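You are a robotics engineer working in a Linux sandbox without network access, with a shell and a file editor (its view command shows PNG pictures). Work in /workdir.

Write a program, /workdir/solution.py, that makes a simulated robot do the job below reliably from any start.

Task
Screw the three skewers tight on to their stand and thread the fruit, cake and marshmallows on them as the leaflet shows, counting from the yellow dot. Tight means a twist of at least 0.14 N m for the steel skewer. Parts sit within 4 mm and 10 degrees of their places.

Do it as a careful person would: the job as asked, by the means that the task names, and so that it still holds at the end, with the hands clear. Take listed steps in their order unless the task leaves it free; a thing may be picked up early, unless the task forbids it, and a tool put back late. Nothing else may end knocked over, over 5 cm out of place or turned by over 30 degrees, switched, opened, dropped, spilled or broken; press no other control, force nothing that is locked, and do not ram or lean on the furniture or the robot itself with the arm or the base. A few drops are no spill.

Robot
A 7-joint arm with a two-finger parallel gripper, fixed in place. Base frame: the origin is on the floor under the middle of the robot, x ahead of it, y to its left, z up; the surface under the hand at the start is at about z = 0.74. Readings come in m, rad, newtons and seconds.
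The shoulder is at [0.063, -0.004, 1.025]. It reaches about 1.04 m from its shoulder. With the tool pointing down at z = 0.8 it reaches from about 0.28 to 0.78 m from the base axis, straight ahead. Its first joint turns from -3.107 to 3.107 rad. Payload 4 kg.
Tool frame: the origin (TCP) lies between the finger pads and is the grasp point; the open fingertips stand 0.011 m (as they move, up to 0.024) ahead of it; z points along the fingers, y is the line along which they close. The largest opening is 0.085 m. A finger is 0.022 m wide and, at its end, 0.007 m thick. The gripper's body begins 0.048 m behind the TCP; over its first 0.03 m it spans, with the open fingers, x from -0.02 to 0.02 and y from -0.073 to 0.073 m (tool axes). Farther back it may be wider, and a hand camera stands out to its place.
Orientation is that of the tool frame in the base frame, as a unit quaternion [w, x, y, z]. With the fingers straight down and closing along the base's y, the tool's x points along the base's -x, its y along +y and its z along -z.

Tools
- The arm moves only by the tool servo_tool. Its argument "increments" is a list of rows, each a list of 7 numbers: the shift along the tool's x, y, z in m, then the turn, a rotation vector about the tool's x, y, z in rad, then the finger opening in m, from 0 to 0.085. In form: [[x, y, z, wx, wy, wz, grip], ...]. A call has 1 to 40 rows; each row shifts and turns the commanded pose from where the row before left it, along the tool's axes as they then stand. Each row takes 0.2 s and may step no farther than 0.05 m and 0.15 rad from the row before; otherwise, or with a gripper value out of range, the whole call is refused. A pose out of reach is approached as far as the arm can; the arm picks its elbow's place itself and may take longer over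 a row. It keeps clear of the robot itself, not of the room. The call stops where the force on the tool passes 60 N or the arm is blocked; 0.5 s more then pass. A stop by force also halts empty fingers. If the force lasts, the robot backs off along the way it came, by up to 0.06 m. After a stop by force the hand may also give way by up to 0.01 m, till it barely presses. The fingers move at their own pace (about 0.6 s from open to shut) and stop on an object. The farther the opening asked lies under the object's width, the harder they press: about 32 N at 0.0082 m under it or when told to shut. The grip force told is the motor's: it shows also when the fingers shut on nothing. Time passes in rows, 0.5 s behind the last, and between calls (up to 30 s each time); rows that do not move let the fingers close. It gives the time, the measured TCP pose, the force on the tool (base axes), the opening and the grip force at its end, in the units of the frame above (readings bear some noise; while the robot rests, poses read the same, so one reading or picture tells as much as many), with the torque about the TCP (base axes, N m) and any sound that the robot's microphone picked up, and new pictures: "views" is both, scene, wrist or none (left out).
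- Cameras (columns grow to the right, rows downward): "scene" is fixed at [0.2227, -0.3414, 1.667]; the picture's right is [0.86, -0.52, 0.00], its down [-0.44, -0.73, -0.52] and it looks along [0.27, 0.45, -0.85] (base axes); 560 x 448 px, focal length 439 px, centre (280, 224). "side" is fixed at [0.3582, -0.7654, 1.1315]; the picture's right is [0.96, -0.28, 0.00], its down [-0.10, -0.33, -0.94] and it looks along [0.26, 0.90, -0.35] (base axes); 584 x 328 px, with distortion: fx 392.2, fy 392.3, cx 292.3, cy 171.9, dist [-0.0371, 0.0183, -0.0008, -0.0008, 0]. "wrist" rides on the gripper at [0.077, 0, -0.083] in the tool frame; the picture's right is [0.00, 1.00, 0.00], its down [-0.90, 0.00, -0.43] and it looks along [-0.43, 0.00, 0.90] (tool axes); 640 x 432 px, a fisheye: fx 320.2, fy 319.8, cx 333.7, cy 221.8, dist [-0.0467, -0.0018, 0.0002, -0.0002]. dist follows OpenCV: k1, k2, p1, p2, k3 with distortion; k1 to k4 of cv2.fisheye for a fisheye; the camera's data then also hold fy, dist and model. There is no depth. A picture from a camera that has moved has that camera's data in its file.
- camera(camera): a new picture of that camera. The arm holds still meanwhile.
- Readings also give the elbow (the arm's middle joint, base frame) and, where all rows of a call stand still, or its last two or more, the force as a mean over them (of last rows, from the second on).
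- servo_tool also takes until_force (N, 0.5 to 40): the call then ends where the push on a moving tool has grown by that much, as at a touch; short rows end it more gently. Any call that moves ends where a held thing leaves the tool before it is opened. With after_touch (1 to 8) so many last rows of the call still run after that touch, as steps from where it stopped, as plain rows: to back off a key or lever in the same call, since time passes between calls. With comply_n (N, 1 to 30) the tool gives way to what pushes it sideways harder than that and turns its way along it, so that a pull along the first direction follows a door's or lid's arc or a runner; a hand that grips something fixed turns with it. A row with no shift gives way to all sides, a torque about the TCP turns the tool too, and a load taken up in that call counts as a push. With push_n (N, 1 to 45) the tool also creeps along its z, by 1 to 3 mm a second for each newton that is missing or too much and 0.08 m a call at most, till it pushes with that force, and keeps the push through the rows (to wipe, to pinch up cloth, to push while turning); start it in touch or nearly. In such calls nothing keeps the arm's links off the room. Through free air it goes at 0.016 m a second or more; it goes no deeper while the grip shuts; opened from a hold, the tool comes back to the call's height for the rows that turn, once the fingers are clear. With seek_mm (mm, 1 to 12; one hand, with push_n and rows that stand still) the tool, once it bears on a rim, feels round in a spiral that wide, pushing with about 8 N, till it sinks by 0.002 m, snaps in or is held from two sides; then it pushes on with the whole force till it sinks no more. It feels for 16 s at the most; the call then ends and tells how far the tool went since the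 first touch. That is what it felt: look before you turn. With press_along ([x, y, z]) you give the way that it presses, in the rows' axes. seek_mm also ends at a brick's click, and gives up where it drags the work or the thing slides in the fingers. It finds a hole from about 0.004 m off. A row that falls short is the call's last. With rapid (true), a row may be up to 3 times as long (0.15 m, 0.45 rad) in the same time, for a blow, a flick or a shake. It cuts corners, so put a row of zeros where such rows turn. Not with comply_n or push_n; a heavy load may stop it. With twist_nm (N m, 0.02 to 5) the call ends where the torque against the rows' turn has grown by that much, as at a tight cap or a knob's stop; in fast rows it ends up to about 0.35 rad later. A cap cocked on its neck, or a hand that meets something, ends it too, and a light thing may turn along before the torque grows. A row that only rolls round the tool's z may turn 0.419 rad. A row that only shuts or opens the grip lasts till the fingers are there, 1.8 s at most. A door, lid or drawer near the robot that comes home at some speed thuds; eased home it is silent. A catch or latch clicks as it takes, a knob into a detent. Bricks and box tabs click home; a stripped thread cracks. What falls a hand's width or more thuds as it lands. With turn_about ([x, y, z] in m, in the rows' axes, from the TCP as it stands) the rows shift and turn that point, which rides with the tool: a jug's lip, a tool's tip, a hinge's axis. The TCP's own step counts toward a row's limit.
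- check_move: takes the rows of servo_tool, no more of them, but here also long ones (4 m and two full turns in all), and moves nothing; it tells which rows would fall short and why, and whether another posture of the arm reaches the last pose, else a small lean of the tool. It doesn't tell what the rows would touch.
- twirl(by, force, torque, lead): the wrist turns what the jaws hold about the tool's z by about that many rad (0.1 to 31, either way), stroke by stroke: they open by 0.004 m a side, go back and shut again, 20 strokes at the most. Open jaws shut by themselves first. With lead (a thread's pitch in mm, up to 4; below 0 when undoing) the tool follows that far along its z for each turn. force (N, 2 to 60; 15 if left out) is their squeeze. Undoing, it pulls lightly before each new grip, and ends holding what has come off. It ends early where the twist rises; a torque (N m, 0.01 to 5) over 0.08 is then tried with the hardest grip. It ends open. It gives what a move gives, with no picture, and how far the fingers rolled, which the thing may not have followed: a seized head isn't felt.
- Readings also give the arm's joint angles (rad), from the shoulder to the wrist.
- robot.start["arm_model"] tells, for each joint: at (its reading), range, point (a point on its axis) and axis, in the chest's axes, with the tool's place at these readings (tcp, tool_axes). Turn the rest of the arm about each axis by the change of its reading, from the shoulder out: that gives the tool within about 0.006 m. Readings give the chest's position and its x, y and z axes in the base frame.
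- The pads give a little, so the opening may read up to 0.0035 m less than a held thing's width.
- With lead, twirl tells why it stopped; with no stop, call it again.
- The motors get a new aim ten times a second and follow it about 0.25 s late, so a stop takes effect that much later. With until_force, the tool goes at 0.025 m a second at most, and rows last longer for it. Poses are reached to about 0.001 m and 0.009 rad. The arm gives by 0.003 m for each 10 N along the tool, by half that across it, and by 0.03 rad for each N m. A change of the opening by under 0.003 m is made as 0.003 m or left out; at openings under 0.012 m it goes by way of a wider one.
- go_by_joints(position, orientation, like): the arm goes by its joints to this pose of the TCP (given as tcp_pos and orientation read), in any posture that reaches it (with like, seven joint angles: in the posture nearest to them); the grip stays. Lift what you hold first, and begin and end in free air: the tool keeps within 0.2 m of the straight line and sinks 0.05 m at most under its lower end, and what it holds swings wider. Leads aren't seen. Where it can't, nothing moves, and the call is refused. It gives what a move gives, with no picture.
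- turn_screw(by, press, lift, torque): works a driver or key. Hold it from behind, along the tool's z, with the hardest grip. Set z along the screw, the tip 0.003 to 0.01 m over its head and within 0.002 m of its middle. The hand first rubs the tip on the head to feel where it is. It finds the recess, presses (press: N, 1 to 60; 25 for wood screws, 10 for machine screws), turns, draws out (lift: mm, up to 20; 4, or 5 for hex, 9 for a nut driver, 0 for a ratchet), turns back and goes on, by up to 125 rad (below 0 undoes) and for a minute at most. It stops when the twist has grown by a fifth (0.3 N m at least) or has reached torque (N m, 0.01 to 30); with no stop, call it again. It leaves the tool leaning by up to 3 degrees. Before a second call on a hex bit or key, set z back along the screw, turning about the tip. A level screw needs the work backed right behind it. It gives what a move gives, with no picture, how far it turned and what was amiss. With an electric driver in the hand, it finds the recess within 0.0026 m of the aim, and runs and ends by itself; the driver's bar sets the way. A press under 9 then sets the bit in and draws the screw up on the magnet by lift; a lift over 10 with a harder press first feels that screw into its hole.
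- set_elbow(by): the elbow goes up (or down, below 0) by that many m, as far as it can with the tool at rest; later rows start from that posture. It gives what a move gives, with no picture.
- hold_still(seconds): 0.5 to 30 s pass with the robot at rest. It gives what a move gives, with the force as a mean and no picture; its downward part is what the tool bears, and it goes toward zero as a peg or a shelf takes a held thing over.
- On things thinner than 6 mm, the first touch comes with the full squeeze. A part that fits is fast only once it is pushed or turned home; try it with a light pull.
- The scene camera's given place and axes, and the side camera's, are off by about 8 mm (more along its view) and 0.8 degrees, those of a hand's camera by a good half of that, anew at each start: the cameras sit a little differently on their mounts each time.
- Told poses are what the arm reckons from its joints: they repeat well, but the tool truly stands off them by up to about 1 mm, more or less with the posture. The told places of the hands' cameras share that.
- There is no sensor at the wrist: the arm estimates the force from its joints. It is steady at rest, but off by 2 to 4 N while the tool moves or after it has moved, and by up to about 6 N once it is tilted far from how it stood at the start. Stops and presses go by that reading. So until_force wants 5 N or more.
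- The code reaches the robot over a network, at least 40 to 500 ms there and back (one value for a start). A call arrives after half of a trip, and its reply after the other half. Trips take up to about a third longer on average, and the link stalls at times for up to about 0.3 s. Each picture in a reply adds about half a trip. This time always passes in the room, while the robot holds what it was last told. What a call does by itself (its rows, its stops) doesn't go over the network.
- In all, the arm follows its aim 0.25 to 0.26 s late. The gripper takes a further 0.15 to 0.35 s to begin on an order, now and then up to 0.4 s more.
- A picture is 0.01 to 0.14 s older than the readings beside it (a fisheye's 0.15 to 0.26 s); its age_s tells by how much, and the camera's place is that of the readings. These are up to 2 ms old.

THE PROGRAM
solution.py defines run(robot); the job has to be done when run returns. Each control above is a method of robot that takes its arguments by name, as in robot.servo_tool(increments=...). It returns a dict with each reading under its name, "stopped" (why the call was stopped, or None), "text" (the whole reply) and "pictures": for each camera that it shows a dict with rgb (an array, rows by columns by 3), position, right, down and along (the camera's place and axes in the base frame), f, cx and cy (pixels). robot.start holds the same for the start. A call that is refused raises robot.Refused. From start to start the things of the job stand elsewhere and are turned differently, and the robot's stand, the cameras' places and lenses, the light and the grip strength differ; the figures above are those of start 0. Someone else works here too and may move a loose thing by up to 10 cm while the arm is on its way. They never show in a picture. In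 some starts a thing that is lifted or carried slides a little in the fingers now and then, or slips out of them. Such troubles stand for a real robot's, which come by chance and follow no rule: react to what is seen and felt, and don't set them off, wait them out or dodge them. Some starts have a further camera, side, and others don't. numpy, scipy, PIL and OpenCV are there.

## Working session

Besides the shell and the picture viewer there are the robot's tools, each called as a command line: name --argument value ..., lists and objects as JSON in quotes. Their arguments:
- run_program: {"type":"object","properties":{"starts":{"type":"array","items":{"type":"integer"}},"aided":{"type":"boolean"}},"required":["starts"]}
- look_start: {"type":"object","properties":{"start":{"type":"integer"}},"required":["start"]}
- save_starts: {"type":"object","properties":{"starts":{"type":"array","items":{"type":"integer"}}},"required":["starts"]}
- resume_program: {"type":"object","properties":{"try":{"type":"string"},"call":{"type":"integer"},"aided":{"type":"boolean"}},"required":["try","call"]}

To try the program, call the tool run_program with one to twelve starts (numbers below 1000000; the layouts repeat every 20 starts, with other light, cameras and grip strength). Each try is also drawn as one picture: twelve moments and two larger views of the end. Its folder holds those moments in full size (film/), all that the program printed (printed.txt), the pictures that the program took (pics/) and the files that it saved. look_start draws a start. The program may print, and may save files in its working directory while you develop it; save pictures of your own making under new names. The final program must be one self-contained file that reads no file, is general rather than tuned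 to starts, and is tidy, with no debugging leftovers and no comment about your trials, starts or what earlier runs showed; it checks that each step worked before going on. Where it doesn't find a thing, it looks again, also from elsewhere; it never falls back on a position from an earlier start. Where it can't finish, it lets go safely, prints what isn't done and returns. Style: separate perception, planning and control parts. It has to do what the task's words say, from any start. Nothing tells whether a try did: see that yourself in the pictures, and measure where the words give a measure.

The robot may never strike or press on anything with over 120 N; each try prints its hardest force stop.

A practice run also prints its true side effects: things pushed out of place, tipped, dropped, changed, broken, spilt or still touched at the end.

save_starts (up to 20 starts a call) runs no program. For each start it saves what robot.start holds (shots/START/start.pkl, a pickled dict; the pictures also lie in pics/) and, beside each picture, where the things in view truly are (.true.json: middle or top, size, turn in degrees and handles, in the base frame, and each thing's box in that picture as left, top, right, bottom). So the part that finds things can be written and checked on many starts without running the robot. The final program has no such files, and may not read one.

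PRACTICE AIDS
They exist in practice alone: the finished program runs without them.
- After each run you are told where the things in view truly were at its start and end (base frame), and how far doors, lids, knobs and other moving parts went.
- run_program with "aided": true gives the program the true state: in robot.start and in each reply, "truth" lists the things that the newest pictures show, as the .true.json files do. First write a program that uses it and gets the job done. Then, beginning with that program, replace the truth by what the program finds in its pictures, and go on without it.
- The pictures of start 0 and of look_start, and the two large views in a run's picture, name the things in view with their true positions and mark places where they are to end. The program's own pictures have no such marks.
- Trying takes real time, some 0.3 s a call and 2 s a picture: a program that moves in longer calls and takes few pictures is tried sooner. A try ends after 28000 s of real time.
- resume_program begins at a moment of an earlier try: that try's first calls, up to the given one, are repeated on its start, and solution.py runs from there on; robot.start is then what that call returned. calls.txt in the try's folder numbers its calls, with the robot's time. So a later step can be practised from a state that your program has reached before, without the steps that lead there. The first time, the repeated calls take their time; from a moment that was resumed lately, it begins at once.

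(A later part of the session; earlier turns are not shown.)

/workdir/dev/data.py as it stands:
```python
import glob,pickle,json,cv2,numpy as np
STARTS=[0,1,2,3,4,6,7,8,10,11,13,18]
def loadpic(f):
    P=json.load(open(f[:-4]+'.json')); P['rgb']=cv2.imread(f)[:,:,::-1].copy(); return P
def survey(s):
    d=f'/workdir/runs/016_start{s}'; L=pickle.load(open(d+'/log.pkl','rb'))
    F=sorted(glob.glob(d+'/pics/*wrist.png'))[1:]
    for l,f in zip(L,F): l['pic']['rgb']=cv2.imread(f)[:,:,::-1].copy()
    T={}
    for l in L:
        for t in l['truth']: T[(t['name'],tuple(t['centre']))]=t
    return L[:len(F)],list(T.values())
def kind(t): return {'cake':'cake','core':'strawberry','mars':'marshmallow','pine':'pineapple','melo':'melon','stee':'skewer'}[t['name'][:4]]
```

```bash
cd /workdir && cat src/d_ctrl.py && cat dev/drift.py dev/inst.py && ls runs/027_start37 && python3 dev/drift.py 027_start37
```

```text
# ======================================================================================
# Control
# ======================================================================================

class Setback(Exception):
    """A step did not work out; the job looks again and decides what to do next."""


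class Arm:
    """Moves the hand and keeps its newest readings."""

    FELL_SHORT, FELT_FORCE, LOST_HOLD = "out of reach", "as much as was asked", "left the tool"
    GIVE = 0.03     # rad for each N m

    def __init__(self, robot):
        self.robot = robot
        self.kinematics = Kinematics(robot.start)
        self.router = Router(self.kinematics)
        self.opening = min(robot.start["grip_width"], 0.085)
        self.note(robot.start)

    def note(self, reply):
        w, x, y, z = reply["orientation"]
        self.pose = Pose(np.array(reply["tcp_pos"]), Rotation.from_quat([x, y, z, w]).as_matrix())
        self.joints = np.array(reply["joint angles"])
        self.width, self.squeeze = round(max(reply["grip_width"], 0.0), 3), reply["gripper_force"]

    def call(self, control, **arguments):
        try:
            reply = getattr(self.robot, control)(**arguments)
        except self.robot.Refused as refusal:
            raise Setback(f"{control} was refused: {refusal}") from None
        self.note(reply)
        return reply

    def servo(self, rows, **options):
        """Runs rows of servo_tool; gives why they stopped early, if they did."""
        for first in range(0, len(rows), 40):
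            increments = [[*map(float, row), self.opening] for row in rows[first:first + 40]]
            reply = self.call("servo_tool", increments=increments, views="none", **options)
            if reply["stopped"] or self.FELL_SHORT in reply["text"]:
                return reply["stopped"] or self.FELL_SHORT
        return None

    def rest(self):
        self.call("hold_still", seconds=0.5)

    def set_opening(self, opening):
        self.opening = float(np.clip(opening, 0.0, 0.085))
        self.servo(np.zeros((1, 6)))

    def is_near(self, pose, distance, angle):
        return (np.linalg.norm(pose.p - self.pose.p) < distance
                and np.linalg.norm(turn_between(self.pose.R, pose.R)) < angle)

    def try_slide(self, goal, step=0.02, **options):
        """Goes straight toward a pose; gives why it stopped early, if it did.

        The arm may take a light grip for a lost one, so it goes on; the job's next look tells.
        """
        for _ in range(6):
            shift, spin = goal.p - self.pose.p, turn_between(self.pose.R, goal.R)
            count = int(max(np.linalg.norm(shift) / step, np.linalg.norm(spin) / 0.1)) + 1
            stop = self.servo([[*shift @ self.pose.R @ turn(spin * k / count) / count, *spin / count]
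                               for k in range(count)], **options)
            if not stop or self.LOST_HOLD not in stop:
                break
        return stop

    def slide(self, goal, step=0.02):
        if stop := self.try_slide(goal, step):
            raise Setback(stop)

    def reach(self, goal):
        """Goes straight to a pose, and takes up what the arm lacks of it."""
        self.slide(goal)
        for _ in range(4):
            if not self.is_near(goal, 0.0007, 0.008):
                self.slide(Pose(goal.p + 0.3 * (self.pose.p - goal.p), goal.R))

    def feel_toward(self, goal, force=6.0):
        """Goes straight toward a pose until something is really in the way; gives how far it is left off."""
        for _ in range(6):
            before = self.pose.p
            stop = self.try_slide(goal, 0.005, until_force=force)
            if stop and self.FELT_FORCE not in stop:
                raise Setback(stop)
            if not stop or np.linalg.norm(self.pose.p - before) < 0.0015:
                break
        return np.linalg.norm(goal.p - self.pose.p)

    def travel(self, goal, posture, solids, load):
        """Goes by the joints to a pose, round the solids."""
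        stops = self.router.route(self.joints, posture, np.vstack([hand_balls(self.width), load]), solids)
        if stops is None:
            raise Setback("no clear way for the arm")
        for q in stops[:-1]:
            self.swing(self.kinematics.pose(q), q)
        self.swing(goal, posture)

    def swing(self, pose, posture, retries=3):
        """One move by the joints; if the arm refuses it, the same in two halves."""
        x, y, z, w = Rotation.from_matrix(pose.R).as_quat().tolist()
        try:
            stop = self.call("go_by_joints", position=pose.p.tolist(), orientation=[w, x, y, z],
                             like=posture.tolist())["stopped"]
        except Setback:
            if not retries:
                raise
            halfway = (self.joints + posture) / 2
            self.swing(self.kinematics.pose(halfway), halfway, retries - 1)
        else:
            if not stop:
                return
            if not retries or self.LOST_HOLD not in stop:
                raise Setback(stop)
        self.swing(pose, posture, retries - 1)

    def holds_steel(self):
        """Tells whether the shut jaws are kept apart by a rod or a knob."""
        return self.width > SKEWER.ROD_RADIUS

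    def pinch(self, width):
        """Closes on a soft piece, a little farther each time, until the pads just feel it.

        Asked for a millimetre less than the piece's width, the jaws would crush it; and as they
        make no small steps, they open before each try. A piece that jams askew gets the same try again.
        """
        closed = width - 0.0004
        for _ in range(16):
            if abs(self.opening - closed - 0.0055) > 0.002:
                self.set_opening(closed + 0.0045)
            self.set_opening(closed)
            squeeze = self.squeeze
            self.rest()
            squeeze = max(squeeze, self.squeeze)
            if self.width < closed + 0.002:
                if squeeze > 0.55 or closed < width - 0.0026:
                    return
                closed -= 0.00033 if squeeze < 0.25 else 0.00012

    def twirl(self, angle):
        """Spins what stands between the open jaws along its thread, clockwise as the hand sees it."""
        for _ in range(6):
            reply = self.call("twirl", by=float(max(angle, 1.0)), force=20.0, lead=1.0)
            angle -= reply["fingers rolled"]
            if reply["stopped"] or angle < 0.5:
                break
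        self.opening = self.width

    def twist(self, point, angle):
        """Turns the hand about the upright through a point; gives its heading after each short step."""
        steps, centre, headings = int(abs(angle) / 0.08) + 1, self.pose.local(point).tolist(), []
        rows = [[0, 0, 0, *UP @ self.pose.R * angle / steps / 2]] * 2
        for _ in range(steps):
            stop = self.servo(rows, turn_about=centre)
            if stop and self.LOST_HOLD not in stop:
                raise Setback(stop)
            headings.append(np.arctan2(self.pose.R[1, 1], self.pose.R[0, 1]))
        return np.array(headings)

    def wrench(self, point, stroke):
        """One clockwise stroke on what is between the jaws, and back with them open; gives the twist.

        The arm's torque reading is too rough for that. But the arm gives under a twist, and so
        lags behind the headings that it passes freely on the way back.
        """
        opening = self.opening
        self.set_opening(0.0)
        try:
            there = self.twist(point, -stroke)
        finally:
            self.set_opening(opening)
        back = self.twist(point, stroke)
        due = stroke * np.arange(1, len(there) + 1) / len(there)
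        lags = wrap(there + due - back[-1]) - wrap(back + due[::-1] - due[0] - back[-1]).mean()
        return np.convolve(lags, np.ones(4) / 4, "valid").max() / self.GIVE


class Eye:
    """The hand's camera, with what is known of its mount and its colour cast."""

    def __init__(self, arm):
        self.arm, self.mount, self.tint = arm, Pose(np.zeros(3)), None

    def look(self):
        self.arm.rest()
        picture = self.arm.robot.camera(camera="wrist")["pictures"]["wrist"]
        view = View(picture, self.arm.pose, self.arm.width, self.mount)
        if self.tint is not None:
            view.sort_colours(self.tint)
        return view


import pickle,sys,numpy as np
# every change >=3 deg of a square piece near the rod: between which pictures
for name in sys.argv[1:]:
    L=pickle.load(open(f'/workdir/runs/{name}/log.pkl','rb')); H={}
    for l in L:
        if not l['stand']: continue
        (p,R),b,st=l['stand']; sy=np.degrees(np.arctan2(R[1,0],R[0,0]))
        for t in l['truth'] or []:
            if t['name'][:4] in('cake','pine'):
                q=(np.array(t['centre'])-p)@R; k=round(1-q[1]/0.08)
                if abs(q[0])<0.004 and abs(q[1]-0.08*(1-k))<0.004 and 0<=k<3 and 0.04<q[2]<0.21:
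                    y=round((t['yaw']-sy+45)%90-45); key=(k+1,t['name'][:4]); now=(int(l['t']),l['by'][0],y,int(q[2]*1000),l['errand'])
                    if key in H and abs(H[key][2]-y)>=3: print(name,key,H[key],'->',now)
                    H[key]=now


# ---- dev instrumentation (not part of the final program) ----
import pickle as _pk, sys as _sys, time as _tm, traceback as _tb
_LOG, _TXT, _J = [], [], {}
def _say(*a): _TXT.append('%7.1f ' % _J.get('t', 0) + ' '.join(str(x) for x in a))
def _flush():
    open('dev.txt', 'w').write('\n'.join(_TXT) + '\n'); _pk.dump(_LOG, open('log.pkl', 'wb'))
def _pp(P): return None if P is None else (P.p.copy(), P.R.copy())
def _stack():
    f, out = _sys._getframe(2), []
    while f:
        if isinstance(f.f_locals.get('self'), Job): out.append(f.f_code.co_name)
        f = f.f_back
    return [n for n in out if n not in ('run', 'attempt', 'look', '<listcomp>', '_attempt')]
def _state():
    j = _J['job']; st = j.stand
    return dict(stand=st and (_pp(st.pose), st.bare.copy(), [[f.name for f in s] for s in st.stacks]), held=j.held and (j.held.kind.name, _pp(j.held.pose), j.held.score),
                errand=j.errand and (j.errand[0].name, j.errand[1]), mount=_pp(j.eye.mount), tint=j.eye.tint,
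                things=j.scene and [(t.kind.name, _pp(t.pose)) for t in j.scene.things], boards=j.scene and [(_pp(b.pose), b.half) for b in j.scene.boards])
class _Robot:
    def __init__(s, r): s.r, s.start, s.Refused, s.n = r, r.start, r.Refused, 0
    def __getattr__(s, name):
        def f(**k):
            try: r = getattr(s.r, name)(**k)
            except s.Refused as e:
                _say('  REFUSED', name, str(e)[:150], 'from', _J['job'].arm.joints.round(2).tolist(), _J['job'].arm.pose.p.round(3).tolist(), {a: np.round(b, 3).tolist() for a, b in k.items() if a in ('like', 'position', 'orientation')}); raise
            s.n += 1; _J.setdefault('sq', []).append(r.get('gripper_force', 0)); _J['since'] = 0 if name == 'camera' else _J.get('since', 0) + 1; _J['t'] = r.get('t', _J.get('t', 0)); _J['last'] = r
            if name == 'hold_still' and _sys._getframe(3).f_code.co_name == 'pinch': _J.setdefault('cl', []).append('%.2f:%.1f/%.1f' % (_J['job'].arm.opening * 1000, _J['sq'][-2], _J['sq'][-1]))
            if name == 'camera':
                j = _J['job']; P = {a: b for a, b in r['pictures']['wrist'].items() if a != 'rgb'}
                _LOG.append(dict(n=s.n, t=_J['t'], pic=P, p=j.arm.pose.p, R=j.arm.pose.R, w=j.arm.width, truth=r.get('truth'), by=_stack(), **_state()))
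                _J['truth'] = r.get('truth'); _say('  pic', s.n, '<'.join(_stack()))
            else:
                extra = [l for l in r['text'].split('\n') if l.split(':')[0] not in ('t', 'tcp_pos', 'orientation', 'force', 'mean force', 'wrist_torque', 'grip_width', 'gripper_force', 'joint angles', 'elbow', 'chest position', 'chest axes') and not l.startswith('joints allow')]
                if extra: _say('  call', s.n, name, '<'.join(_stack()[:2]), r['tcp_pos'], r['force'], ' | '.join(x[:110] for x in extra))
            if s.n > _J.get('max', 1e9): raise SystemExit
            return r
        return f
def _wrap(cls, name, after):
    old = getattr(cls, name)
    def new(*a, **k):
        t0 = _tm.process_time(); r = old(*a, **k); after(r, _tm.process_time() - t0, *a); return r
    setattr(cls, name, new)
def _mm(v): return (np.asarray(v) * 1000).round(1).tolist()
def _dg(v): return np.degrees(v).round(1).tolist()
def _desc(pl):
    if pl is None: return 'NONE'
    R = pl.poses[-1].R
    return 'az%.0f lean%.0f roll%.0f cost %.1f op%.0f at %s' % (np.degrees(np.arctan2(*ahead(R)[1::-1])), np.degrees(np.arccos(-R[2, 2])), np.degrees(np.arcsin(R[2, 1])), pl.cost, pl.opening * 1000, pl.poses[-1].p.round(3).tolist())
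_KN = {'cake': 'cake', 'core': 'strawberry', 'mars': 'marshmallow', 'pine': 'pineapple', 'melo': 'melon', 'stee': 'skewer'}
def _true(kind, pose):
    c = pose.apply(0.081 * UP) if kind is SKEWER else pose.p
    T = [t for t in _J.get('truth') or [] if _KN.get(t['name'][:4]) == kind.name and np.linalg.norm(t['centre'] - c) < 0.03]
    return [('err', _mm(c - t['centre']), 'yaw', t['yaw'], 'tilt', t['tilt']) for t in T]
def _top(): return not any(f.name in ('onward_cost', 'put_down', 'work_out') for f in _tb.extract_stack() if f.name != 'put_down' or 'planner' not in (f.line or 'planner'))
_old_fih = find_in_hand
def find_in_hand(held, view):
    t0 = _tm.process_time(); r = _old_fih(held, view)
    _say('    hand', held.kind.name, 'NONE' if r is None else ('d', _mm(r.pose.p - held.pose.p), _dg(held.pose.R @ turn_between(held.pose.R, r.pose.R)), round(float(r.score), 2), _true(r.kind, view.tool @ r.pose), 'tilt %.0f' % np.degrees(np.arccos((view.tool @ r.pose).axis[2]))), 'f', _J['job'].arm.squeeze, '%.1fs' % (_tm.process_time() - t0))
    return r
_old_fit = fit_pose
def fit_pose(model, pose, *a, **k):
    r = _old_fit(model, pose, *a, **k)
    if isinstance(model, Stand): _say('    stand d', _mm((r[0].p - pose.p)[:2]), _dg(turn_between(pose.R, r[0].R)[2]), round(float(r[1]), 2))
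    return r
_old_cal = calibrate
def calibrate(stand, views):
    r = _old_cal(stand, views); _say('    calibrate', _mm(r[0].p), _dg(turn_between(np.eye(3), r[0].R)), round(float(r[1]), 2), 'stand', stand.pose.p.round(4).tolist(), _dg(np.arctan2(stand.pose.R[1, 0], stand.pose.R[0, 0]))); return r
_wrap(Scene, '__init__', lambda r, dt, s, st, v, w: _say('    scene', {k.name[:4]: (len(s.loose(k)), n) for k, n in w.items() if len(s.loose(k)) != n}, len(s.boards), 'boards %.1fs' % dt))
_wrap(Scene, 'missing', lambda r, dt, *a: r and _say('    missing', [(t.kind.name, t.pose.p.round(3).tolist()) for t in r]))
_wrap(Scene, 'refine', lambda r, dt, s, t, v: _say('    refine', t.kind.name, r, t.pose.p.round(3).tolist(), 'tilt %.0f' % np.degrees(np.arccos(t.pose.axis[2])), _true(t.kind, t.pose), '%.1fs' % dt))
_wrap(Stand, 'find_piece', lambda r, dt, s, k, n, l, v: _say('    next', k.name, 'NONE' if r is None else (round(float(r.score), 2), round(float(r.share([v])), 2), _mm(s.seat(n).local(r.pose.p)), _dg(turn_between(s.pose.R, r.pose.R)), _true(k, r.pose))))
for _n in ('grasp', 'delivery', 'put_down', 'at_knob', 'at_top_piece'):
    _wrap(Planner, _n, lambda r, dt, *a, _n=_n: isinstance(_sys._getframe(2).f_locals.get('self'), Job) and _say('    plan', _n, _desc(r), '%.1fs' % dt))
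_wrap(Arm, 'pinch', lambda r, dt, s, c: _say('    pinch', round(c * 1000, 1), ' '.join(_J.pop('cl', []))))
_wrap(Arm, 'feel_toward', lambda r, dt, s, *a: r > 0.001 and _say('    feel left', round(r * 1000, 1), s.pose.p.round(4).tolist()))
def _yaws(): return [t['yaw'] for t in _J['last'].get('truth') or [] if t['name'][:5] == 'steel' and t['tilt'] < 5]
_wrap(Arm, 'wrench', lambda r, dt, s, *a: _say('    wrench', round(r, 3)))
_old_attempt = Job.attempt
def _attempt(self, name, step):
    _say('STEP', name)
    try: return _old_attempt(self, name, step)
    finally: _flush()
Job.attempt = _attempt
_old_print = print
def print(*a): _say('PRINT', *a); _old_print(('%.0f ' % _J.get('t', 0) + ' '.join(map(str, a)))[:150])
def run(robot):
    _J['job'] = j = Job(_Robot(robot))
    try: j.run()
    except SystemExit: pass
    except Exception: _say(_tb.format_exc()); _old_print(_tb.format_exc()[-700:])
    finally: _flush()
calls.txt
dev.txt
film
film.png
log.pkl
pics
printed.txt
solution.py
027_start37 (2, 'pine') (1050, 'lower', 1, 177, ('pineapple', 1)) -> (1057, 'lower', -3, 73, ('pineapple', 1))
027_start37 (2, 'cake') (1291, 'lower', -1, 98, ('cake', 1)) -> (1304, 'inspect', -4, 68, ('cake', 1))
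027_start37 (2, 'pine') (1291, 'lower', -3, 45, ('cake', 1)) -> (1304, 'inspect', 15, 45, ('cake', 1))
027_start37 (2, 'cake') (1508, 'lower', -4, 68, ('melon', 1)) -> (1521, 'inspect', -8, 68, ('melon', 1))
```

```bash
cd /workdir && cat src/c_plan2.py
```

```text
PAD_HALF = 0.011
CAMERA_PLACE = np.array([0.077, 0.0, -0.083])


@dataclass
class Grips:
    """A family of tool poses that grip a kind of thing, in the thing's own frame."""
    p: np.ndarray
    R: np.ndarray
    leans: np.ndarray       # from the thing's axis; not a number where the grip only serves to move it
    contacts: np.ndarray    # points that the pads may bear on, the best one first
    width: float
    cost: float = 0.0


def spins_of(kind, step=np.pi / 12):
    return np.arange(0, 2 * np.pi, np.pi / 2 if kind.square else step)


def round_the_axis(kind):
    """Tool axes that close across a thing's axis, and how far each leans from that axis."""
    degrees = np.arange(-170, 190, 10) if kind.has_top else np.arange(-80, 100, 10)
    spins, leans = (grid.ravel() for grid in np.meshgrid(spins_of(kind, np.pi / 24), np.radians(degrees)))
    return tool_axes(spins, leans), leans


def skewer_grips():
    """Grips across a skewer's rod or knob; only those on the rod next to the knob can set it on a stud."""
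    R, leans = round_the_axis(SKEWER)
    for station in (0.039, 0.010, 0.060, 0.085, 0.110):
        width = 2 * (SKEWER.ROD_RADIUS if station > SKEWER.KNOB_HEIGHT else SKEWER.KNOB_RADIUS)
        usable = (station == 0.039) & (leans > 1.0) & (leans < 1.6)
        yield Grips(station * UP - (fingertip(width) - 0.0055) * R[..., 2], R, np.where(usable, leans, np.nan),
                    station * UP[None], width, 25 * abs(station - 0.03) - 0.2)


def food_grips(food):
    """Grips on a piece's sides, with the pads above its foot, and grips on its two ends."""
    R, leans = round_the_axis(food)
    middle, tip = np.mean(food.belly) * UP, fingertip(food.width)
    p = middle - (tip - PAD_HALF) * R[..., 2]
    usable = (leans >= 0) & (leans < 1.6)
    corner = (p + R @ (-PAD_HALF, 0, tip))[:, 2]
    p[:, 2] += usable * np.maximum(0.003 - food.height / 2 - corner, 0)
    aside = np.array([-0.004, 0.004]) * food.square
    contacts = np.vstack([middle, balls(0, aside, aside, np.linspace(min(food.belly), max(food.belly), 7))[1:-1, :3]])
    contacts[1:, 2] = middle[2] + 0.7 * (contacts[1:, 2] - middle[2])
    yield Grips(p, R, np.where(usable, leans, np.nan), contacts, food.width)

    ends = np.array([[[0, 0, 1], [side, 0, 0], [0, side, 0]] for side in (1.0, -1.0)])
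    R = (about(2, np.arange(0, 2 * np.pi, np.pi / 12))[:, None] @ ends).reshape(-1, 3, 3)
    contacts = np.vstack([np.zeros(3), lathe([(0.004, 0.0)], count=8)])
    yield Grips(-(fingertip(food.height) - PAD_HALF) * R[..., 2], R, np.full(len(R), np.nan),
                contacts, food.height, 0.5)


@cache
def grips_of(kind):
    return list(skewer_grips() if kind is SKEWER else food_grips(kind))


def squared_up(kind, pose, hint):
    """The same place for a round thing, with its x toward the hint."""
    return pose if kind.square else Pose(pose.p, frame_along(pose.axis, hint))


def either_way_up(kind, pose):
    pose = squared_up(kind, pose, UP if abs(pose.axis[2]) < 0.98 else (1.0, 0.0, 0.0))
    return [pose] if kind.has_top else [pose, Pose(pose.p, pose.R @ about(1, np.pi))]


def crowding(room, least, wanted):
    """The cost of a gap: nothing from the wanted one on, and endless under the least."""
    return np.where(room < least, np.inf, 2 * np.maximum((wanted - room) / (wanted - least), 0) ** 2)


def ahead(R):
    """The level direction in which a hand faces."""
    return unit((R[..., 0] + R[..., 2]) * (1, 1, 0))


def cheapest(bounds, work_out):
    """The cheapest plan of several, given a bound under each one's cost; None if none will do."""
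    best = None
    for index in np.argsort(bounds):
        if bounds[index] >= (best.cost if best else np.inf):
            break
        plan = work_out(index)
        if plan and plan.cost < (best.cost if best else np.inf):
            best = plan
    return best


@dataclass
class Plan:
    """The arm goes by its joints to the first pose, in the posture, and straight on to the others."""
    poses: list
    posture: np.ndarray
    cost: float
    opening: float = 0.0
    width: float = 0.0      # of what comes between the pads
    thing: Thing = None     # what is gripped or put down
    hold: Pose = None       # its pose in the tool's frame


class Planner:
    """Chooses where the hand goes to look, to grip, to put down, to thread and to tighten."""

    HOVER, PEEK = 0.08, 0.05    # height and opening at which the hand looks at what it is about to grip
    REGRIP_COST = 5.0
    STROKE = 0.6                # rad of one tightening stroke

    def __init__(self, router):
        self.router, self.kinematics = router, router.kinematics
        self.random = np.random.default_rng(0)
        self.vary(0.0)

    def vary(self, amount):
        """Takes a chance liking for some orientations, so that a plan that failed is not made again."""
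        self.whim = amount * self.random.normal(size=(3, 3))

    def bounds(self, p, R):
        strain, q = self.kinematics.ease(p, R)
        return strain + np.abs((R[..., 0, :, :] * self.whim).sum((-2, -1))), q

    def viewpoint(self, camera, azimuth, lean):
        """A pose that brings the camera to a place, or as near it as the arm's reach allows."""
        R = tool_axes(azimuth, lean)
        outward = unit(np.multiply(camera, (1, 1, 0)))
        shifts = np.arange(-0.2, 0.1, 0.02)
        p = camera - R @ CAMERA_PLACE + shifts[:, None] * outward
        strain, q = self.kinematics.ease(p[:, None], R[None, None])
        best = np.argmin(strain + 40 * np.abs(shifts))
        return Plan([Pose(p[best], R)], q[best, 0], strain[best])

    def overviews(self, side):
        """Viewpoints in two rows over the table, from the given side on; never twice the same."""
        near = [(0.46, y, 0.28) for y in (0.48, 0.16, -0.16, -0.48)]
        far = [(0.68, -0.44, 0.44), (0.72, -0.15, 0.40), (0.72, 0.15, 0.40), (0.68, 0.44, 0.44)]
        for x, y, lean in np.array(near + far) * (1, np.copysign(1, side), 1):
            stray = self.random.uniform(-1, 1, 3) * (0.015, 0.03, 0.15) * (1 + self.whim.any())
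            yield self.viewpoint((x + stray[0], y + stray[1], TABLE + 0.37), 0.6 * np.arctan2(y, x) + stray[2], lean)

    def close_ups(self, stand):
        """Viewpoints round the stand, with the hand turned widely, from which to learn the camera's mount."""
        return [self.viewpoint(stand.pose.p + offset, azimuth, lean) for offset, azimuth, lean in (
            ((0.01, 0.10, 0.24), -1.2, 0.44), ((-0.06, 0.06, 0.22), -0.3, 0.7), ((0.06, 0.0, 0.24), 0.0, 0.15),
            ((-0.09, -0.04, 0.23), 0.2, 0.75), ((0.01, -0.10, 0.24), 1.2, 0.44))]

    def inspection(self, stand, number):
        """A viewpoint that shows a skewer from its tip to its knob."""
        azimuth = np.clip(self.whim[0, 0], -0.6, 0.6)
        return self.viewpoint(stand.seat(number, SKEWER.LENGTH + 0.16).p - 0.075 * heading(azimuth), azimuth, 0.7)

    def passage(self, p, R, q, opening, solids):
        """The cost of the hand's body and the arm's links passing along a path."""
        steps = np.linspace(0, len(p) - 1, 6 * len(p) - 5)
        places = np.column_stack([np.interp(steps, np.arange(len(p)), p[:, k]) for k in range(3)])
        body = tool_gap(places, R[np.round(steps).astype(int)], body_balls(opening), solids, 0.016)
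        return crowding(body.min(), 0.005, 0.016) + crowding(self.router.link_gaps(q, solids).min(), 0.01, 0.03)

    def grasp(self, scene, things, number, joints, inertia=0.15, regrip=True):
        """The best grip on one of the things, for taking it to a stud or else to a clearing."""
        kind = things[0].kind
        onward = cache(partial(self.onward_cost, scene, kind, number))
        options, bounds = [], []
        for thing, grips in itertools.product(things, grips_of(kind)):
            for frame in either_way_up(kind, thing.pose):
                p, R = frame.apply(grips.p), frame.R @ grips.R
                keep = np.flatnonzero((R[:, 2, 2] < -0.25) & (np.abs(R[:, 2, 1]) < 0.55))
                p, R = p[keep], R[keep]
                path = np.stack([p + self.HOVER * unit(UP - R[:, 2, 1:2] * R[..., 1]), p], 1)
                strain, q = self.bounds(path, R[:, None])
                later = [np.inf if np.isnan(lean) else onward(lean) for lean in grips.leans[keep]]
                bounds += list(strain + grips.cost + 12 * R[:, 2, 1] ** 2
                               + np.minimum(later, self.REGRIP_COST + 1 + R[:, 2, 2] if regrip else np.inf)
                               + inertia * np.abs(q[:, 0] - joints).max(-1))
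                options += [(thing, frame, grips, *option) for option in zip(path, R, q)]
        return cheapest(bounds, lambda k: self.fit_fingers(scene, bounds[k], *options[k]))

    def onward_cost(self, scene, kind, number, lean):
        """The cost of bringing a thing to its stud when it is gripped at this lean."""
        grips = grips_of(kind)[0]
        index = np.flatnonzero(grips.leans == lean)[0]
        plan = self.delivery(scene, Thing(kind, Pose(grips.p[index], grips.R[index]).inverse()), grips.width, number)
        best_lean = 1.2 if kind is SKEWER else 0.7
        return plan.cost + 2 * (lean - best_lean) ** 2 if plan else np.inf

    def fit_fingers(self, scene, cost, thing, frame, grips, path, R, q):
        """Finds the opening and the height at which a grip's fingers have room."""
        foot = frame.apply(thing.kind.points)[:, 2].min()
        under = [solid for solid in scene.supports() if solid.pose.p[2] + solid.half[2] < foot + 0.003]
        beside = scene.supports()[len(under):] + scene.obstacles(thing)
        own = thing.solids() if thing.kind is SKEWER else []
        lifts = np.arange(0, 0.011, 0.0005)
        p = path[1] + lifts[:, None] * unit(path[0] - path[1])
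        contacts = (frame.apply(grips.contacts) - p[:, None]) @ R
        depth = np.minimum(fingertip(grips.width) - contacts[..., 2], PAD_HALF - np.abs(contacts[..., 0]))
        costs = 2 * crowding(depth.max(1), 0.0015, 0.005) + 250 * np.maximum(0.005 - depth[:, 0], 0) + 30 * lifts
        costs += crowding(tool_gap(p, R, pad_balls(grips.width), under, 0.003), 0.0005, 0.0028)
        if grips.width < SKEWER.KNOB_RADIUS:
            costs += crowding(tool_gap(p, R, pad_balls(grips.width), own[:1], 0.003), 0.0015, 0.0028)
        if np.isinf(costs).all():
            return None
        openings = grips.width + np.array([0.015, 0.011, 0.008, 0.006])
        costs = costs + [
            crowding(tool_gap(p, R, pad_balls(opening), beside, 0.006), 0.0012, 0.005)
            + crowding(tool_gap(p, R, pad_balls(opening), under, 0.003), 0.0005, 0.0016) + narrow
            for opening, narrow in zip(openings, (0.0, 0.15, 0.5, 1.2))]
        wide, high = np.unravel_index(np.argmin(costs), costs.shape)
        if np.isinf(costs[wide, high]):
            return None
        path = path + p[high] - path[1]
        cost += costs[wide, high] + self.passage(path, np.array([R, R]), q, openings[wide], under + beside + own)
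        cost += crowding(tool_gap(path[0], R, hand_balls(self.PEEK), beside, 0.012), 0.004, 0.012)
        poses = [Pose(place, R) for place in path]
        return Plan(poses, q[0], cost, openings[wide], grips.width, thing, poses[1].inverse() @ frame)

    def delivery(self, scene, held, width, number, joints=None):
        """Poses that bring the held thing before its stud, over it, and down to its place."""
        kind, hold, stand = held.kind, held.pose, scene.stand
        if kind is SKEWER:
            goal, rise, drops = stand.seat(number, 0.004), 0.03, [0.0]
        else:
            goal, drops = stand.place_of(number, None, kind), [0.002, 0.005, 0.009, 0.014]
            rise = SKEWER.LENGTH + 0.008 - stand.filled(number)
        if hold.axis[0] < -0.15 or abs(hold.axis[1]) > 0.3 or kind is SKEWER and width > SKEWER.KNOB_RADIUS:
            return None
        options = list(itertools.product(spins_of(kind), (0.06, 0.03), drops))
        spins, backs, drops = np.array(options).T
        R = goal.R @ about(2, spins) @ hold.R.T
        p = goal.p - R @ hold.p
        path = np.stack([p + (rise + 0.01) * UP - backs[:, None] * ahead(R), p + rise * UP,
                         p + drops[:, None] * UP], 1)
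        bounds, q = self.bounds(path, R[:, None])
        bounds += 80 * drops + 15 * (0.06 - backs) + 0.3 * (1 - ahead(R)[:, 0])
        if joints is not None:
            bounds += 0.3 * np.abs(q[:, 0] - joints).max(-1)
        solids, opening = scene.solids(), width + 0.014
        fingers = np.vstack([pad_balls(width), pad_balls(opening)])

        def work_out(k):
            low = np.linspace(path[k, 1], path[k, 2], 8)
            cost = (bounds[k] + crowding(tool_gap(low, R[k], fingers, solids, 0.004).min(), 0.001, 0.004)
                    + crowding(tool_gap(np.linspace(*path[k, :2], 4), R[k], moved(hold, kind.shape()),
                                        solids, 0.005).min(), 0.003, 0.005))
            if np.isfinite(cost):
                cost += self.passage(path[k], np.array([R[k]] * 3), q[k], opening, solids)
            return Plan([Pose(place, R[k]) for place in path[k]], q[k, 0], cost, opening)

        return cheapest(bounds, work_out)

    def put_down(self, scene, held, width, number):
        """Poses that lay the held thing in a clearing, if possible so that it can be taken as it must."""
        kind = held.kind
        hold = squared_up(kind, held.pose, (0.0, 0.0, 1.0))
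        downs = [heading(spin) * np.cos(kind.slope) + UP * np.sin(kind.slope) for spin in spins_of(kind)]
        downs += [] if kind is SKEWER else [-UP] + [UP] * (not kind.has_top)
        rests = np.array([about(2, azimuth) @ frame_along(-down).T
                          for down in downs for azimuth in np.arange(0, 2 * np.pi, np.pi / 8)])
        rests = rests[((rests @ hold.R.T)[:, 2, 2] < -0.4) & (np.abs((rests @ hold.R.T)[:, 2, 1]) < 0.2)]
        if not len(rests):
            return None
        middle = kind.shape()[:, :3].mean(0)
        places = np.array([(*place, 0.0) for place in scene.clearings()])
        rests, places = np.repeat(rests, len(places), 0), np.tile(places, (len(rests), 1))
        places -= rests @ middle
        places[:, 2] = scene.level - (rests[:, 2] @ kind.points.T).min(1)
        R = rests @ hold.R.T
        p = places - R @ hold.p
        path = np.stack([p + self.HOVER * UP, p + 0.001 * UP], 1)
        bounds, q = self.bounds(path, R[:, None])
        bounds += 1.5 * (np.abs(rests[:, 2, 2]) < 0.9) + 1 + R[:, 2, 2] + 20 * R[:, 2, 1] ** 2
        opening, solids = width + 0.012, scene.solids()
        low = np.vstack([pad_balls(width), pad_balls(opening), moved(hold, kind.shape())])
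        regrips = iter(range(12))

        def work_out(k):
            lift = max(0.0015 - tool_gap(path[k, 1], R[k], pad_balls(width), solids[:1]), 0.0)
            path[k] += lift * UP
            cost = (bounds[k] + 300 * lift + self.passage(path[k], np.array([R[k]] * 2), q[k], opening, solids)
                    + crowding(tool_gap(path[k, 1], R[k], low, solids[1:], 0.025), 0.008, 0.025))
            thing = Thing(kind, Pose(places[k], rests[k]))
            if np.isfinite(cost) and number is not None:
                if next(regrips, None) is None:
                    return None
                regrip = self.grasp(scene, [thing], number, q[k, 0], regrip=False)
                cost += max(regrip.cost - 2.5, 0) if regrip else 10
            return Plan([Pose(place, R[k]) for place in path[k]], q[k, 0], cost, opening, thing=thing)

        return cheapest(bounds, work_out)

    @staticmethod
    def touch_pattern(aim):
        """Poses from which a knob feels for its stud: one well beside the aim, then outward from the aim."""
        forward = ahead(aim.R)
        grid = [(0.0018 * (i + j % 2 / 2), 0.0016 * j) for i in range(-6, 7) for j in range(-3, 4)]
        offsets = [(0.0, 0.007)] + sorted(grid, key=lambda spot: np.hypot(spot[0], 1.4 * spot[1]))[:45]
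        return [aim.shifted((a - 0.001) * forward + b * np.cross(UP, forward)) for a, b in offsets]

    def over_rod(self, stand, number):
        """Poses straight over a standing skewer and down round the top of its rod."""
        foot = stand.seat(number).p
        R = tool_axes(np.arctan2(foot[1], foot[0]), 0.0)
        path = foot + np.outer(SKEWER.LENGTH + np.array([0.045, -0.023]), UP)
        strain, q = self.kinematics.ease(path, R[None])
        return Plan([Pose(place, R) for place in path], q[0], strain, 0.03)

    def at_knob(self, scene, number, joints=None):
        holds = itertools.product(np.radians(np.arange(-90, 130, 10)), (0.96, 1.1), [0.0])
        return self.turning(scene, scene.stand.seat(number), 2 * SKEWER.KNOB_RADIUS, holds, -self.STROKE, joints)

    def at_top_piece(self, scene, number, askew, joints=None):
        stand = scene.stand
        azimuths = np.arctan2(stand.pose.R[1, 0], stand.pose.R[0, 0]) + askew + np.pi / 2 * np.arange(4)
        holds = itertools.product(azimuths, np.radians(np.arange(20, 70, 2.5)), (0.0, 0.003, 0.006))
        return self.turning(scene, stand.seat(number, stand.filled(number, -1)), stand.stacks[number][-1].width,
                            holds, -askew, joints)

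    def turning(self, scene, foot, width, holds, angle, joints):
        """Poses before a thing on the stand, round it, and round it once it is turned by an angle.

        Each hold is an azimuth, a lean, and how far the pads' low corners stay short of the thing's axis.
        """
        azimuths, leans, shorts = np.array(list(holds)).T
        R = tool_axes(azimuths[:, None] + angle * np.array([0, 0, 0.5, 1]), leans[:, None])
        path = foot.p + 0.0035 * UP - R @ (-PAD_HALF, 0, fingertip(width)) - shorts[:, None, None] * ahead(R)
        path[:, 0] -= 0.07 * R[:, 0, :, 2]
        bounds, q = self.bounds(path, R)
        bounds += 2 * np.abs(leans - 0.96) + 100 * shorts + 0.3 * (1 - np.cos(azimuths + angle / 2))
        if joints is not None:
            bounds += np.abs(q[:, 0] - joints).max(-1)
        opening, solids = width + 0.015, scene.solids()

        def work_out(k):
            fingers = tool_gap(path[k], R[k], pad_balls(opening), scene.obstacles(), 0.006).min()
            cost = bounds[k] + crowding(fingers, 0.002, 0.006) + self.passage(path[k], R[k], q[k], opening, solids)
            return Plan([Pose(*pose) for pose in zip(path[k], R[k])], q[k, 0], cost, opening, width)

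        return cheapest(bounds, work_out)
```

```bash
cd /workdir && cat dev/show.sh; dev/show.sh 027_start37 1255 1310 200; grep -n "^.*\b12[89][0-9]\.\|130[0-5]\." runs/027_start37/calls.txt | cut -c1-220 | head -40
```

```text
#!/bin/bash
# show.sh run t0 t1 : compact log
awk -v a=$2 -v b=$3 '$1>=a && $1<=b' runs/$1/dev.txt | grep -v "  pic \|feel_for_stud" | sed -e 's/stopped in row \([0-9]*\): the force on the tool changed.*/FORCE r\1/' -e 's/; the commanded pose.*//' -e "s/[(']//g" -e 's/, /,/g' -e 's/  */ /g' | cut -c1-${4:-170}
 1259.9 hand cake d,[-0.1,0.5,-0.1],[-0.2,0.2,0.1],1.07,[err,[0.7,-0.5,0.5],yaw,-79.0,tilt,0)],tilt 0) f 0.1 0.0s
 1268.2 pinch 28.0 27.60:0.0/0.0 27.27:1.0/1.7
 1271.8 hand cake d,[-0.1,-0.1,-0.1],[0.0,0.4,0.1],1.04,[err,[0.4,0.2,-0.2],yaw,-79.0,tilt,0)],tilt 1) f 1.5 0.0s
 1271.8 plan delivery az0 lean30 roll0 cost 0.9 op42 at [0.58,0.15,0.827] 0.0s
 1277.8 hand cake d,[0.0,-0.0,0.0],[0.0,0.4,-0.1],1.05,[err,[0.5,0.0,0.0],yaw,-90.0,tilt,0)],tilt 1) f 1.2 0.0s
 1277.8 stand d [0.1,-0.0] -0.0 0.72
 1277.8 plan delivery az-0 lean29 roll0 cost 1.0 op42 at [0.58,0.15,0.827] 0.0s
 1282.1 hand cake d,[-0.0,0.2,-0.0],[-0.4,0.3,0.2],1.11,[err,[0.4,0.3,0.8],yaw,-91.0,tilt,1)],tilt 0) f 1.9 0.0s
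 1285.4 hand cake d,[0.2,0.1,0.1],[-0.2,0.1,0.2],1.08,[err,[0.8,0.5,0.1],yaw,-91.0,tilt,1)],tilt 1) f 1.9 0.0s
 1291.2 hand cake d,[0.0,0.3,0.0],[0.1,-0.2,0.7],0.61,[err,[1.6,0.2,2.1],yaw,-91.0,tilt,0)],tilt 0) f 1.3 0.2s
 1304.4 next cake 1.13,0.95,[-0.3,0.4,53.0],[-0.0,0.0,-2.5],[err,[0.7,0.4,0.0],yaw,-94.0,tilt,0)])
 1304.4 STEP square the cake on skewer 2
 1307.2 next cake 1.07,0.95,[-0.5,0.3,53.0],[0.0,-0.0,-1.8],[err,[0.5,0.3,-0.0],yaw,-94.0,tilt,0)])
 1307.2 STEP thread the marshmallow on skewer 3
 1307.2 plan grasp az38 lean50 roll0 cost 1.2 op44 at [0.537,0.349,0.779] 2.3s
612:612 1280.8 s servo_tool
613:613 1282.1 s hold_still
614:614 1282.3 s camera
615:615 1284.1 s servo_tool
616:616 1285.4 s hold_still
617:617 1285.6 s camera
618:618 1290.0 s servo_tool
619:619 1291.2 s hold_still
620:620 1291.5 s camera
621:621 1294.1 s servo_tool
622:622 1295.4 s servo_tool
623:623 1297.5 s servo_tool
624:624 1299.1 s servo_tool
625:625 1303.1 s go_by_joints
626:626 1304.4 s hold_still
627:627 1304.6 s camera
```

```bash
cd /workdir && python3 dev/drift.py 027_start33 027_start35 027_start36 027_start38 027_start39 027_start43 027_start47 026_start21 026_start22 026_start23 026_start27 026_start28 026_start31 | cut -c1-170
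```

```text
027_start35 (1, 'cake') (939, 'lower', -2, 80, ('cake', 0)) -> (949, 'inspect', -5, 49, ('cake', 0))
027_start35 (2, 'pine') (1002, 'lower', 1, 89, ('pineapple', 1)) -> (1011, 'inspect', 7, 46, ('pineapple', 1))
027_start35 (2, 'pine') (1026, 'take_hold', 7, 46, None) -> (1048, 'inspect', -5, 46, None)
027_start35 (2, 'cake') (1232, 'lower', -1, 180, ('cake', 1)) -> (1237, 'lower', 2, 99, ('cake', 1))
027_start35 (2, 'cake') (1260, 'take_hold', 2, 69, None) -> (1286, 'inspect', -2, 69, None)
027_start38 (3, 'pine') (1779, 'lower', -1, 177, ('pineapple', 2)) -> (1792, 'inspect', -16, 147, ('pineapple', 2))
027_start38 (3, 'pine') (1808, 'take_hold', -16, 147, None) -> (1836, 'inspect', -9, 147, None)
027_start38 (3, 'pine') (1848, 'take_hold', -9, 147, None) -> (1873, 'inspect', -1, 147, None)
027_start39 (1, 'cake') (1842, 'lower', 1, 179, ('cake', 0)) -> (1848, 'lower', 4, 78, ('cake', 0))
027_start39 (3, 'pine') (2797, 'lower', 0, 178, ('pineapple', 2)) -> (2809, 'inspect', 4, 148, ('pineapple', 2))
027_start39 (3, 'pine') (2823, 'take_hold', 4, 148, None) -> (2856, 'inspect', -2, 148, None)
027_start43 (1, 'cake') (1018, 'lower', 0, 182, ('cake', 0)) -> (1024, 'lower', 4, 77, ('cake', 0))
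027_start43 (2, 'cake') (1295, 'lower', 0, 180, ('cake', 1)) -> (1300, 'lower', -4, 95, ('cake', 1))
027_start43 (3, 'cake') (1553, 'lower', -1, 182, ('cake', 2)) -> (1557, 'lower', -8, 97, ('cake', 2))
027_start43 (3, 'cake') (1572, 'take_hold', -8, 97, None) -> (1603, 'inspect', -4, 97, None)
027_start47 (1, 'cake') (870, 'lower', -1, 78, ('cake', 0)) -> (886, 'inspect', 2, 49, ('cake', 0))
027_start47 (2, 'pine') (936, 'lower', 0, 89, ('pineapple', 1)) -> (946, 'inspect', -3, 46, ('pineapple', 1))
026_start21 (1, 'cake') (842, 'lower', 2, 179, ('cake', 0)) -> (848, 'lower', -1, 75, ('cake', 0))
026_start22 (1, 'cake') (1108, 'lower', -1, 48, ('strawberry', 0)) -> (1113, 'lower', -6, 48, ('strawberry', 0))
026_start22 (2, 'cake') (1165, 'lower', 0, 179, ('cake', 1)) -> (1170, 'lower', -4, 94, ('cake', 1))
026_start22 (1, 'pine') (1458, 'lower', 0, 176, ('pineapple', 0)) -> (1461, 'lower', 7, 125, ('pineapple', 0))
026_start22 (1, 'pine') (1485, 'take_hold', 8, 125, None) -> (1509, 'inspect', 0, 125, None)
026_start23 (2, 'pine') (1013, 'lower', -1, 177, ('pineapple', 1)) -> (1019, 'lower', -10, 86, ('pineapple', 1))
026_start27 (2, 'cake') (1141, 'lower', 0, 99, ('cake', 1)) -> (1154, 'inspect', -7, 68, ('cake', 1))
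026_start28 (2, 'pine') (910, 'lower', 0, 88, ('pineapple', 1)) -> (919, 'inspect', -3, 46, ('pineapple', 1))
026_start28 (3, 'pine') (1672, 'see_held', 1, 196, ('pineapple', 2)) -> (1675, 'lower', 4, 148, ('pineapple', 2))
026_start31 (1, 'cake') (923, 'lower', 1, 80, ('cake', 0)) -> (937, 'inspect', -3, 48, ('cake', 0))
```

```bash
cd /workdir && cat dev/P.py | head -70; ls runs/027_start37/pics | sed -n '1,5p'; ls runs/027_start37/pics | wc -l; cat src/b3_food.py
```

```text
import glob,sys
sys.path.insert(0,'/workdir/dev')
for _f in sorted(glob.glob('/workdir/src/[a-e]*.py')): exec(compile(open(_f).read(),_f,'exec'))
from data import *
def views_of(L,mount=Pose(np.zeros(3))): return [View(l['pic'],Pose(l['p'],l['R']),l['w'],mount) for l in L if l['cam']=='wrist']
def draw(rgb,view,model,pose,size=60,sc=4,reach=2):
    c=view.project(pose.p); x0,y0=int(c[0]-size),int(c[1]-size)
    M=np.float32([[sc,0,-x0*sc+sc/2],[0,sc,-y0*sc+sc/2]]); im=cv2.warpAffine(rgb[:,:,::-1],M,(2*size*sc,2*size*sc),flags=cv2.INTER_CUBIC)
    for v,e in match_edges(model,pose,[view],reach):
        for p,a in zip(v.project(e.points),e.agreement()):
            cv2.circle(im,(int((p[0]-x0)*sc+sc/2),int((p[1]-y0)*sc+sc/2)),1,(255,255,0) if a>0.4 else (255,0,255),-1)
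    return im
def sheet(ims,cols,name='a'):
    H=max(i.shape[0] for i in ims);W=max(i.shape[1] for i in ims); M=np.zeros((H*((len(ims)+cols-1)//cols),W*cols,3),np.uint8)
    for k,i in enumerate(ims): r,c=divmod(k,cols);M[r*H:r*H+i.shape[0],c*W:c*W+i.shape[1]]=i if i.ndim==3 else i[...,None]
    cv2.imwrite(f'/workdir/v/{name}.png',M)
def tint_of(V): return table_tint(V,0.74)
def calibrated(s):
    m,p,R,t=pickle.load(open('/workdir/dev/cal2.pkl','rb'))[s]; L,T=survey(s); V=views_of(L,mount_pose(m))
    for v in V: v.sort_colours(t)
    return L,T,V,Stand(Pose(p,R))
KINDS={'skewer':SKEWER,**FOODS}
class Run:
    def __init__(s,name):
        s.d=glob.glob(f'/workdir/runs/{name}*')[0] if '_' not in name else f'/workdir/runs/{name}'
        s.L={l['n']:l for l in pickle.load(open(s.d+'/log.pkl','rb'))}
        s.F=dict(zip(s.L,sorted(glob.glob(s.d+'/pics/*wrist.png'),key=lambda f:int(f.split('/')[-1].split('_')[0]))[-len(s.L):]))
        last=[l for l in s.L.values() if l['stand']]
        s.mount,s.tint=(Pose(*last[0]['mount']),last[0]['tint']) if last else (Pose(np.zeros(3)),None)
    def rgb(s,n): return cv2.imread(s.F[n])[:,:,::-1].copy()
    def view(s,n,mount=None):
        l=s.L[n]; v=View({**l['pic'],'rgb':s.rgb(n)},Pose(l['p'],l['R']),l['w'],mount or s.mount)
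        if s.tint is not None: v.sort_colours(s.tint)
        return v
    def stand(s,n):
        p,b,k=s.L[n]['stand']; st=Stand(Pose(*p)); st.bare=b.copy(); st.stacks=[[FOODS[x] for x in a] for a in k]; return st
    def held(s,n):
        h=s.L[n]['held']; return h and Thing(KINDS[h[0]],Pose(*h[1]),h[2])
    def by(s,name): return [n for n,l in s.L.items() if l['by'] and l['by'][0]==name]
def full(rgb,view,items,reach=2):
    im=cv2.resize(rgb[:,:,::-1],None,fx=1.5,fy=1.5,interpolation=cv2.INTER_CUBIC)
    for model,pose in items:
        for v,e in match_edges(model,pose,[view],reach):
            for p,a in zip(v.project(e.points),e.agreement()): cv2.circle(im,(int(p[0]*1.5+.25),int(p[1]*1.5+.25)),1,(255,255,0) if a>0.4 else (255,0,255),-1)
    return im
000_scene.json
000_scene.png
000_side.json
000_side.png
000_wrist.json
324
def rounded(radius, height, edge):
    """Rings of a cylinder with rounded edges."""
    return [(radius - edge * (1 - np.cos(a)), side * (height / 2 - edge * (1 - np.sin(a))))
            for side in (1, -1) for a in np.linspace(0, np.pi / 2, 4)]


class Food:
    """A kind of piece: a body with a hole along its z, and the most that it measures between the pads."""

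    HOLE = 0.00425

    def __init__(self, name, material, width, rings, core=0.0):
        self.name, self.material, self.width = name, material, width
        self.points = lathe(rings, (core, core))
        self.corner, top = np.max(rings, 0)
        self.height, self.square = 2 * top, core > 0
        self.belly = [z for radius, z in rings if radius == self.corner]
        self.has_top = len(self.belly) == 1
        self.slope = 0.2 * self.has_top

    def hole_rims(self, view, pose):
        """The hole's near rim, and what shows of its far rim through the hole."""
        eye = pose.local(view.pose.p)
        top = np.sign(eye[2]) * self.height / 2
        if abs(eye[2] - top) < 0.35 * np.linalg.norm(eye):
            return []
        near, (far, directions) = (circle(pose @ Pose(z * UP), self.HOLE, 12) for z in (top, -top))
        through = pose.local(far) + (eye - pose.local(far)) * 2 * top / (eye[2] + top)
        shown = np.linalg.norm(through[:, :2], axis=1) < self.HOLE - 2.5 / view.focal[0] * np.linalg.norm(eye)
        return [near, (far[shown], directions[shown])]

    def contours(self, view, pose):
        return [outline(view, pose.apply(self.points))], self.hole_rims(view, pose)

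    def colour_share(self, view, pose):
        """How much of the body's place in a view has this kind's colour; None if it is hidden."""
        points = pose.p + 0.7 * (outline(view, pose.apply(self.points), 20)[0] - pose.p)
        shown = view.shows(points)
        if shown.mean() < 0.5:
            return None
        return view.read(view.mask(self.material), view.project(points))[shown].mean()

    def hole_darkness(self, view, pose):
        """How much darker the hole's place is than the face round it; None if it faces away."""
        rims = self.hole_rims(view, pose)
        if not rims:
            return None
        rim = rims[0][0]
        inner, outer = (view.read(view.colours[..., 2], view.project(rim.mean(0) + k * (rim - rim.mean(0))))
                        for k in (0.5, 1.6))
        return np.median(outer) - np.median(inner)

    def score(self, pose, views, agreement):
        darkness = [d for view in views if (d := self.hole_darkness(view, pose)) is not None]
        return agreement + 0.3 * (np.clip(np.mean(darkness) / 0.4, -0.5, 1) if darkness else 0.3)

    def solids(self, pose):
        return [Solid(pose, (self.width / 2, self.width / 2, self.height / 2), self.corner, 0.003)]

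    def shape(self):
        """Balls that fill the body."""
        x, z = self.width / 2 - 0.009, self.height / 2 - 0.009
        x *= 1.0 if self.square else 0.8
        return np.vstack([balls(0.009, (-x, x), (-x, x), (-z, z)), [(0, 0, 0, self.height / 2)]])

    def resting(self, place, level):
        """Poses in which a piece may rest at a place: upright, on its side, or in some odd way."""
        upright = [about(2, yaw) for yaw in np.radians([0, 30, 60] if self.square else [0])]
        azimuths = np.arange(0, 2 * np.pi, np.pi / 6)
        lying = [about(2, azimuth) @ about(1, np.pi / 2 + self.slope)
                 for azimuth in azimuths[:12 if self.has_top else 6]]
        odd = [about(2, azimuth) @ about(1, 0.5) @ R for azimuth in azimuths[::2] for R in upright]
        odd += [about(0, np.pi)] * self.has_top
        return [[Pose(np.array([*place, level - (self.points @ R[2]).min()]), R) for R in group]
                for group in (upright, lying, odd)]


FOODS = {food.name: food for food in (
    Food("cake", "cake", 0.0280, rounded(0.0047, 0.026, 0.0019), core=0.0092),
    Food("pineapple", "pineapple", 0.0310, rounded(0.0090, 0.020, 0.0032), core=0.0064),
    Food("melon", "melon", 0.0316, rounded(0.0159, 0.022, 0.0057)),
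    Food("marshmallow", "grey", 0.0288, rounded(0.0143, 0.026, 0.0044)),
    Food("strawberry", "strawberry", 0.0306, [(0.0122, -0.0138), (0.0149, -0.0098), (0.0153, -0.004),
                                              (0.0143, 0.003), (0.0121, 0.0088), (0.0088, 0.0138)]))}


class Skewer:
    """A steel rod on a round knob. Its frame is at the knob's foot, with z toward the tip."""

    name, material = "skewer", "grey"
    square, has_top, slope = False, True, 0.093
    KNOB_RADIUS, KNOB_HEIGHT, ROD_RADIUS, LENGTH = 0.015, 0.020, 0.0024, 0.162
    points = np.vstack([lathe(rounded(KNOB_RADIUS, KNOB_HEIGHT, 0.001)) + KNOB_HEIGHT / 2 * UP, LENGTH * UP])

    def barrel(self, view, pose):
        """A grid of points (along, round) on the side of the knob that faces a view.

        The knob's flat faces mirror the table and vanish against it; its side always shows.
        """
        facing = Pose(pose.p, frame_along(pose.axis, view.pose.p - pose.p))
        limb = np.arccos(self.KNOB_RADIUS / max(facing.local(view.pose.p)[0], self.KNOB_RADIUS))
        arc = about(2, np.linspace(-limb, limb, 16))[..., 0] * self.KNOB_RADIUS
        return facing.apply(arc + np.linspace(0, self.KNOB_HEIGHT, 9)[:, None, None] * UP)

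    def rod_edges(self, view, pose):
        middle = pose.apply(np.arange(0.030, self.LENGTH - 0.014, 0.005)[:, None] * UP)
        aside = self.ROD_RADIUS * unit(np.cross(pose.axis, middle - view.pose.p))
        return [(middle + side * aside, np.tile(pose.axis, (len(middle), 1))) for side in (1, -1)]

    def contours(self, view, pose):
        grid = self.barrel(view, pose)
        borders = (grid[0], grid[-1], grid[:, 0], grid[:, -1])
        knob = np.vstack([line[1:-1] for line in borders]), np.vstack([line[2:] - line[:-2] for line in borders])
        return [knob, *self.rod_edges(view, pose)], []

    def stripes(self, view, pose):
        """How plainly the knob's place is striped, as its side is by what it mirrors."""
        light = view.read(view.colours[..., 2], view.project(self.barrel(view, pose)[1:-1, 2:-2]))
        return np.minimum(np.median(np.abs(np.diff(light, 2)), axis=1) / 0.2, 1).mean()

    def colour_share(self, view, pose):
        """How much of the rod, which mirrors its surroundings, stands out from both sides; None if it is hidden."""
        (left, _), (right, _) = self.rod_edges(view, pose)
        points = left + np.array([-1.0, 2.0, 0.0, 0.25, 0.5, 0.75, 1.0])[:, None, None] * (right - left)
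        shown = view.shows(points).all(0)
        if shown.mean() < 0.3:
            return None
        colours = view.read(view.colours, view.project(points))
        contrast = (np.abs(colours[2:, None] - colours[:2]) @ (2, 2, 1)).min(1).max(0)
        return np.mean(contrast[shown] > 0.2)

    def score(self, pose, views, agreement):
        return agreement + 0.2 * np.mean([self.stripes(view, pose) for view in views] or 0)

    def solids(self, pose):
        foot, neck, tip = pose.apply(np.outer([0, self.KNOB_HEIGHT, self.LENGTH], UP))
        return [cylinder(foot, neck, self.KNOB_RADIUS), cylinder(neck, tip, self.ROD_RADIUS)]

    def shape(self):
        knob = lathe([(self.KNOB_RADIUS - 0.005, z) for z in (0.005, 0.015)], count=8)
        return np.vstack([np.column_stack([knob, np.full(len(knob), 0.005)]),
                          chain(self.ROD_RADIUS, self.KNOB_HEIGHT * UP, (self.LENGTH - 0.002) * UP, 16)])

    def lying(self, knob, azimuth, level_at):
        """The pose in which it lies with the middle of its knob over a place."""
        middle = np.array([*knob, level_at(knob) + self.KNOB_RADIUS])
        spans = np.linspace(0.03, self.LENGTH - self.KNOB_HEIGHT / 2, 12)
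        slope = max((level_at(knob + span * heading(azimuth)[:2]) + 0.001 - middle[2]) / span for span in spans)
        axis = unit(heading(azimuth) + slope * UP)
        return Pose(middle - self.KNOB_HEIGHT / 2 * axis, frame_along(axis, UP))


SKEWER = Skewer()
```

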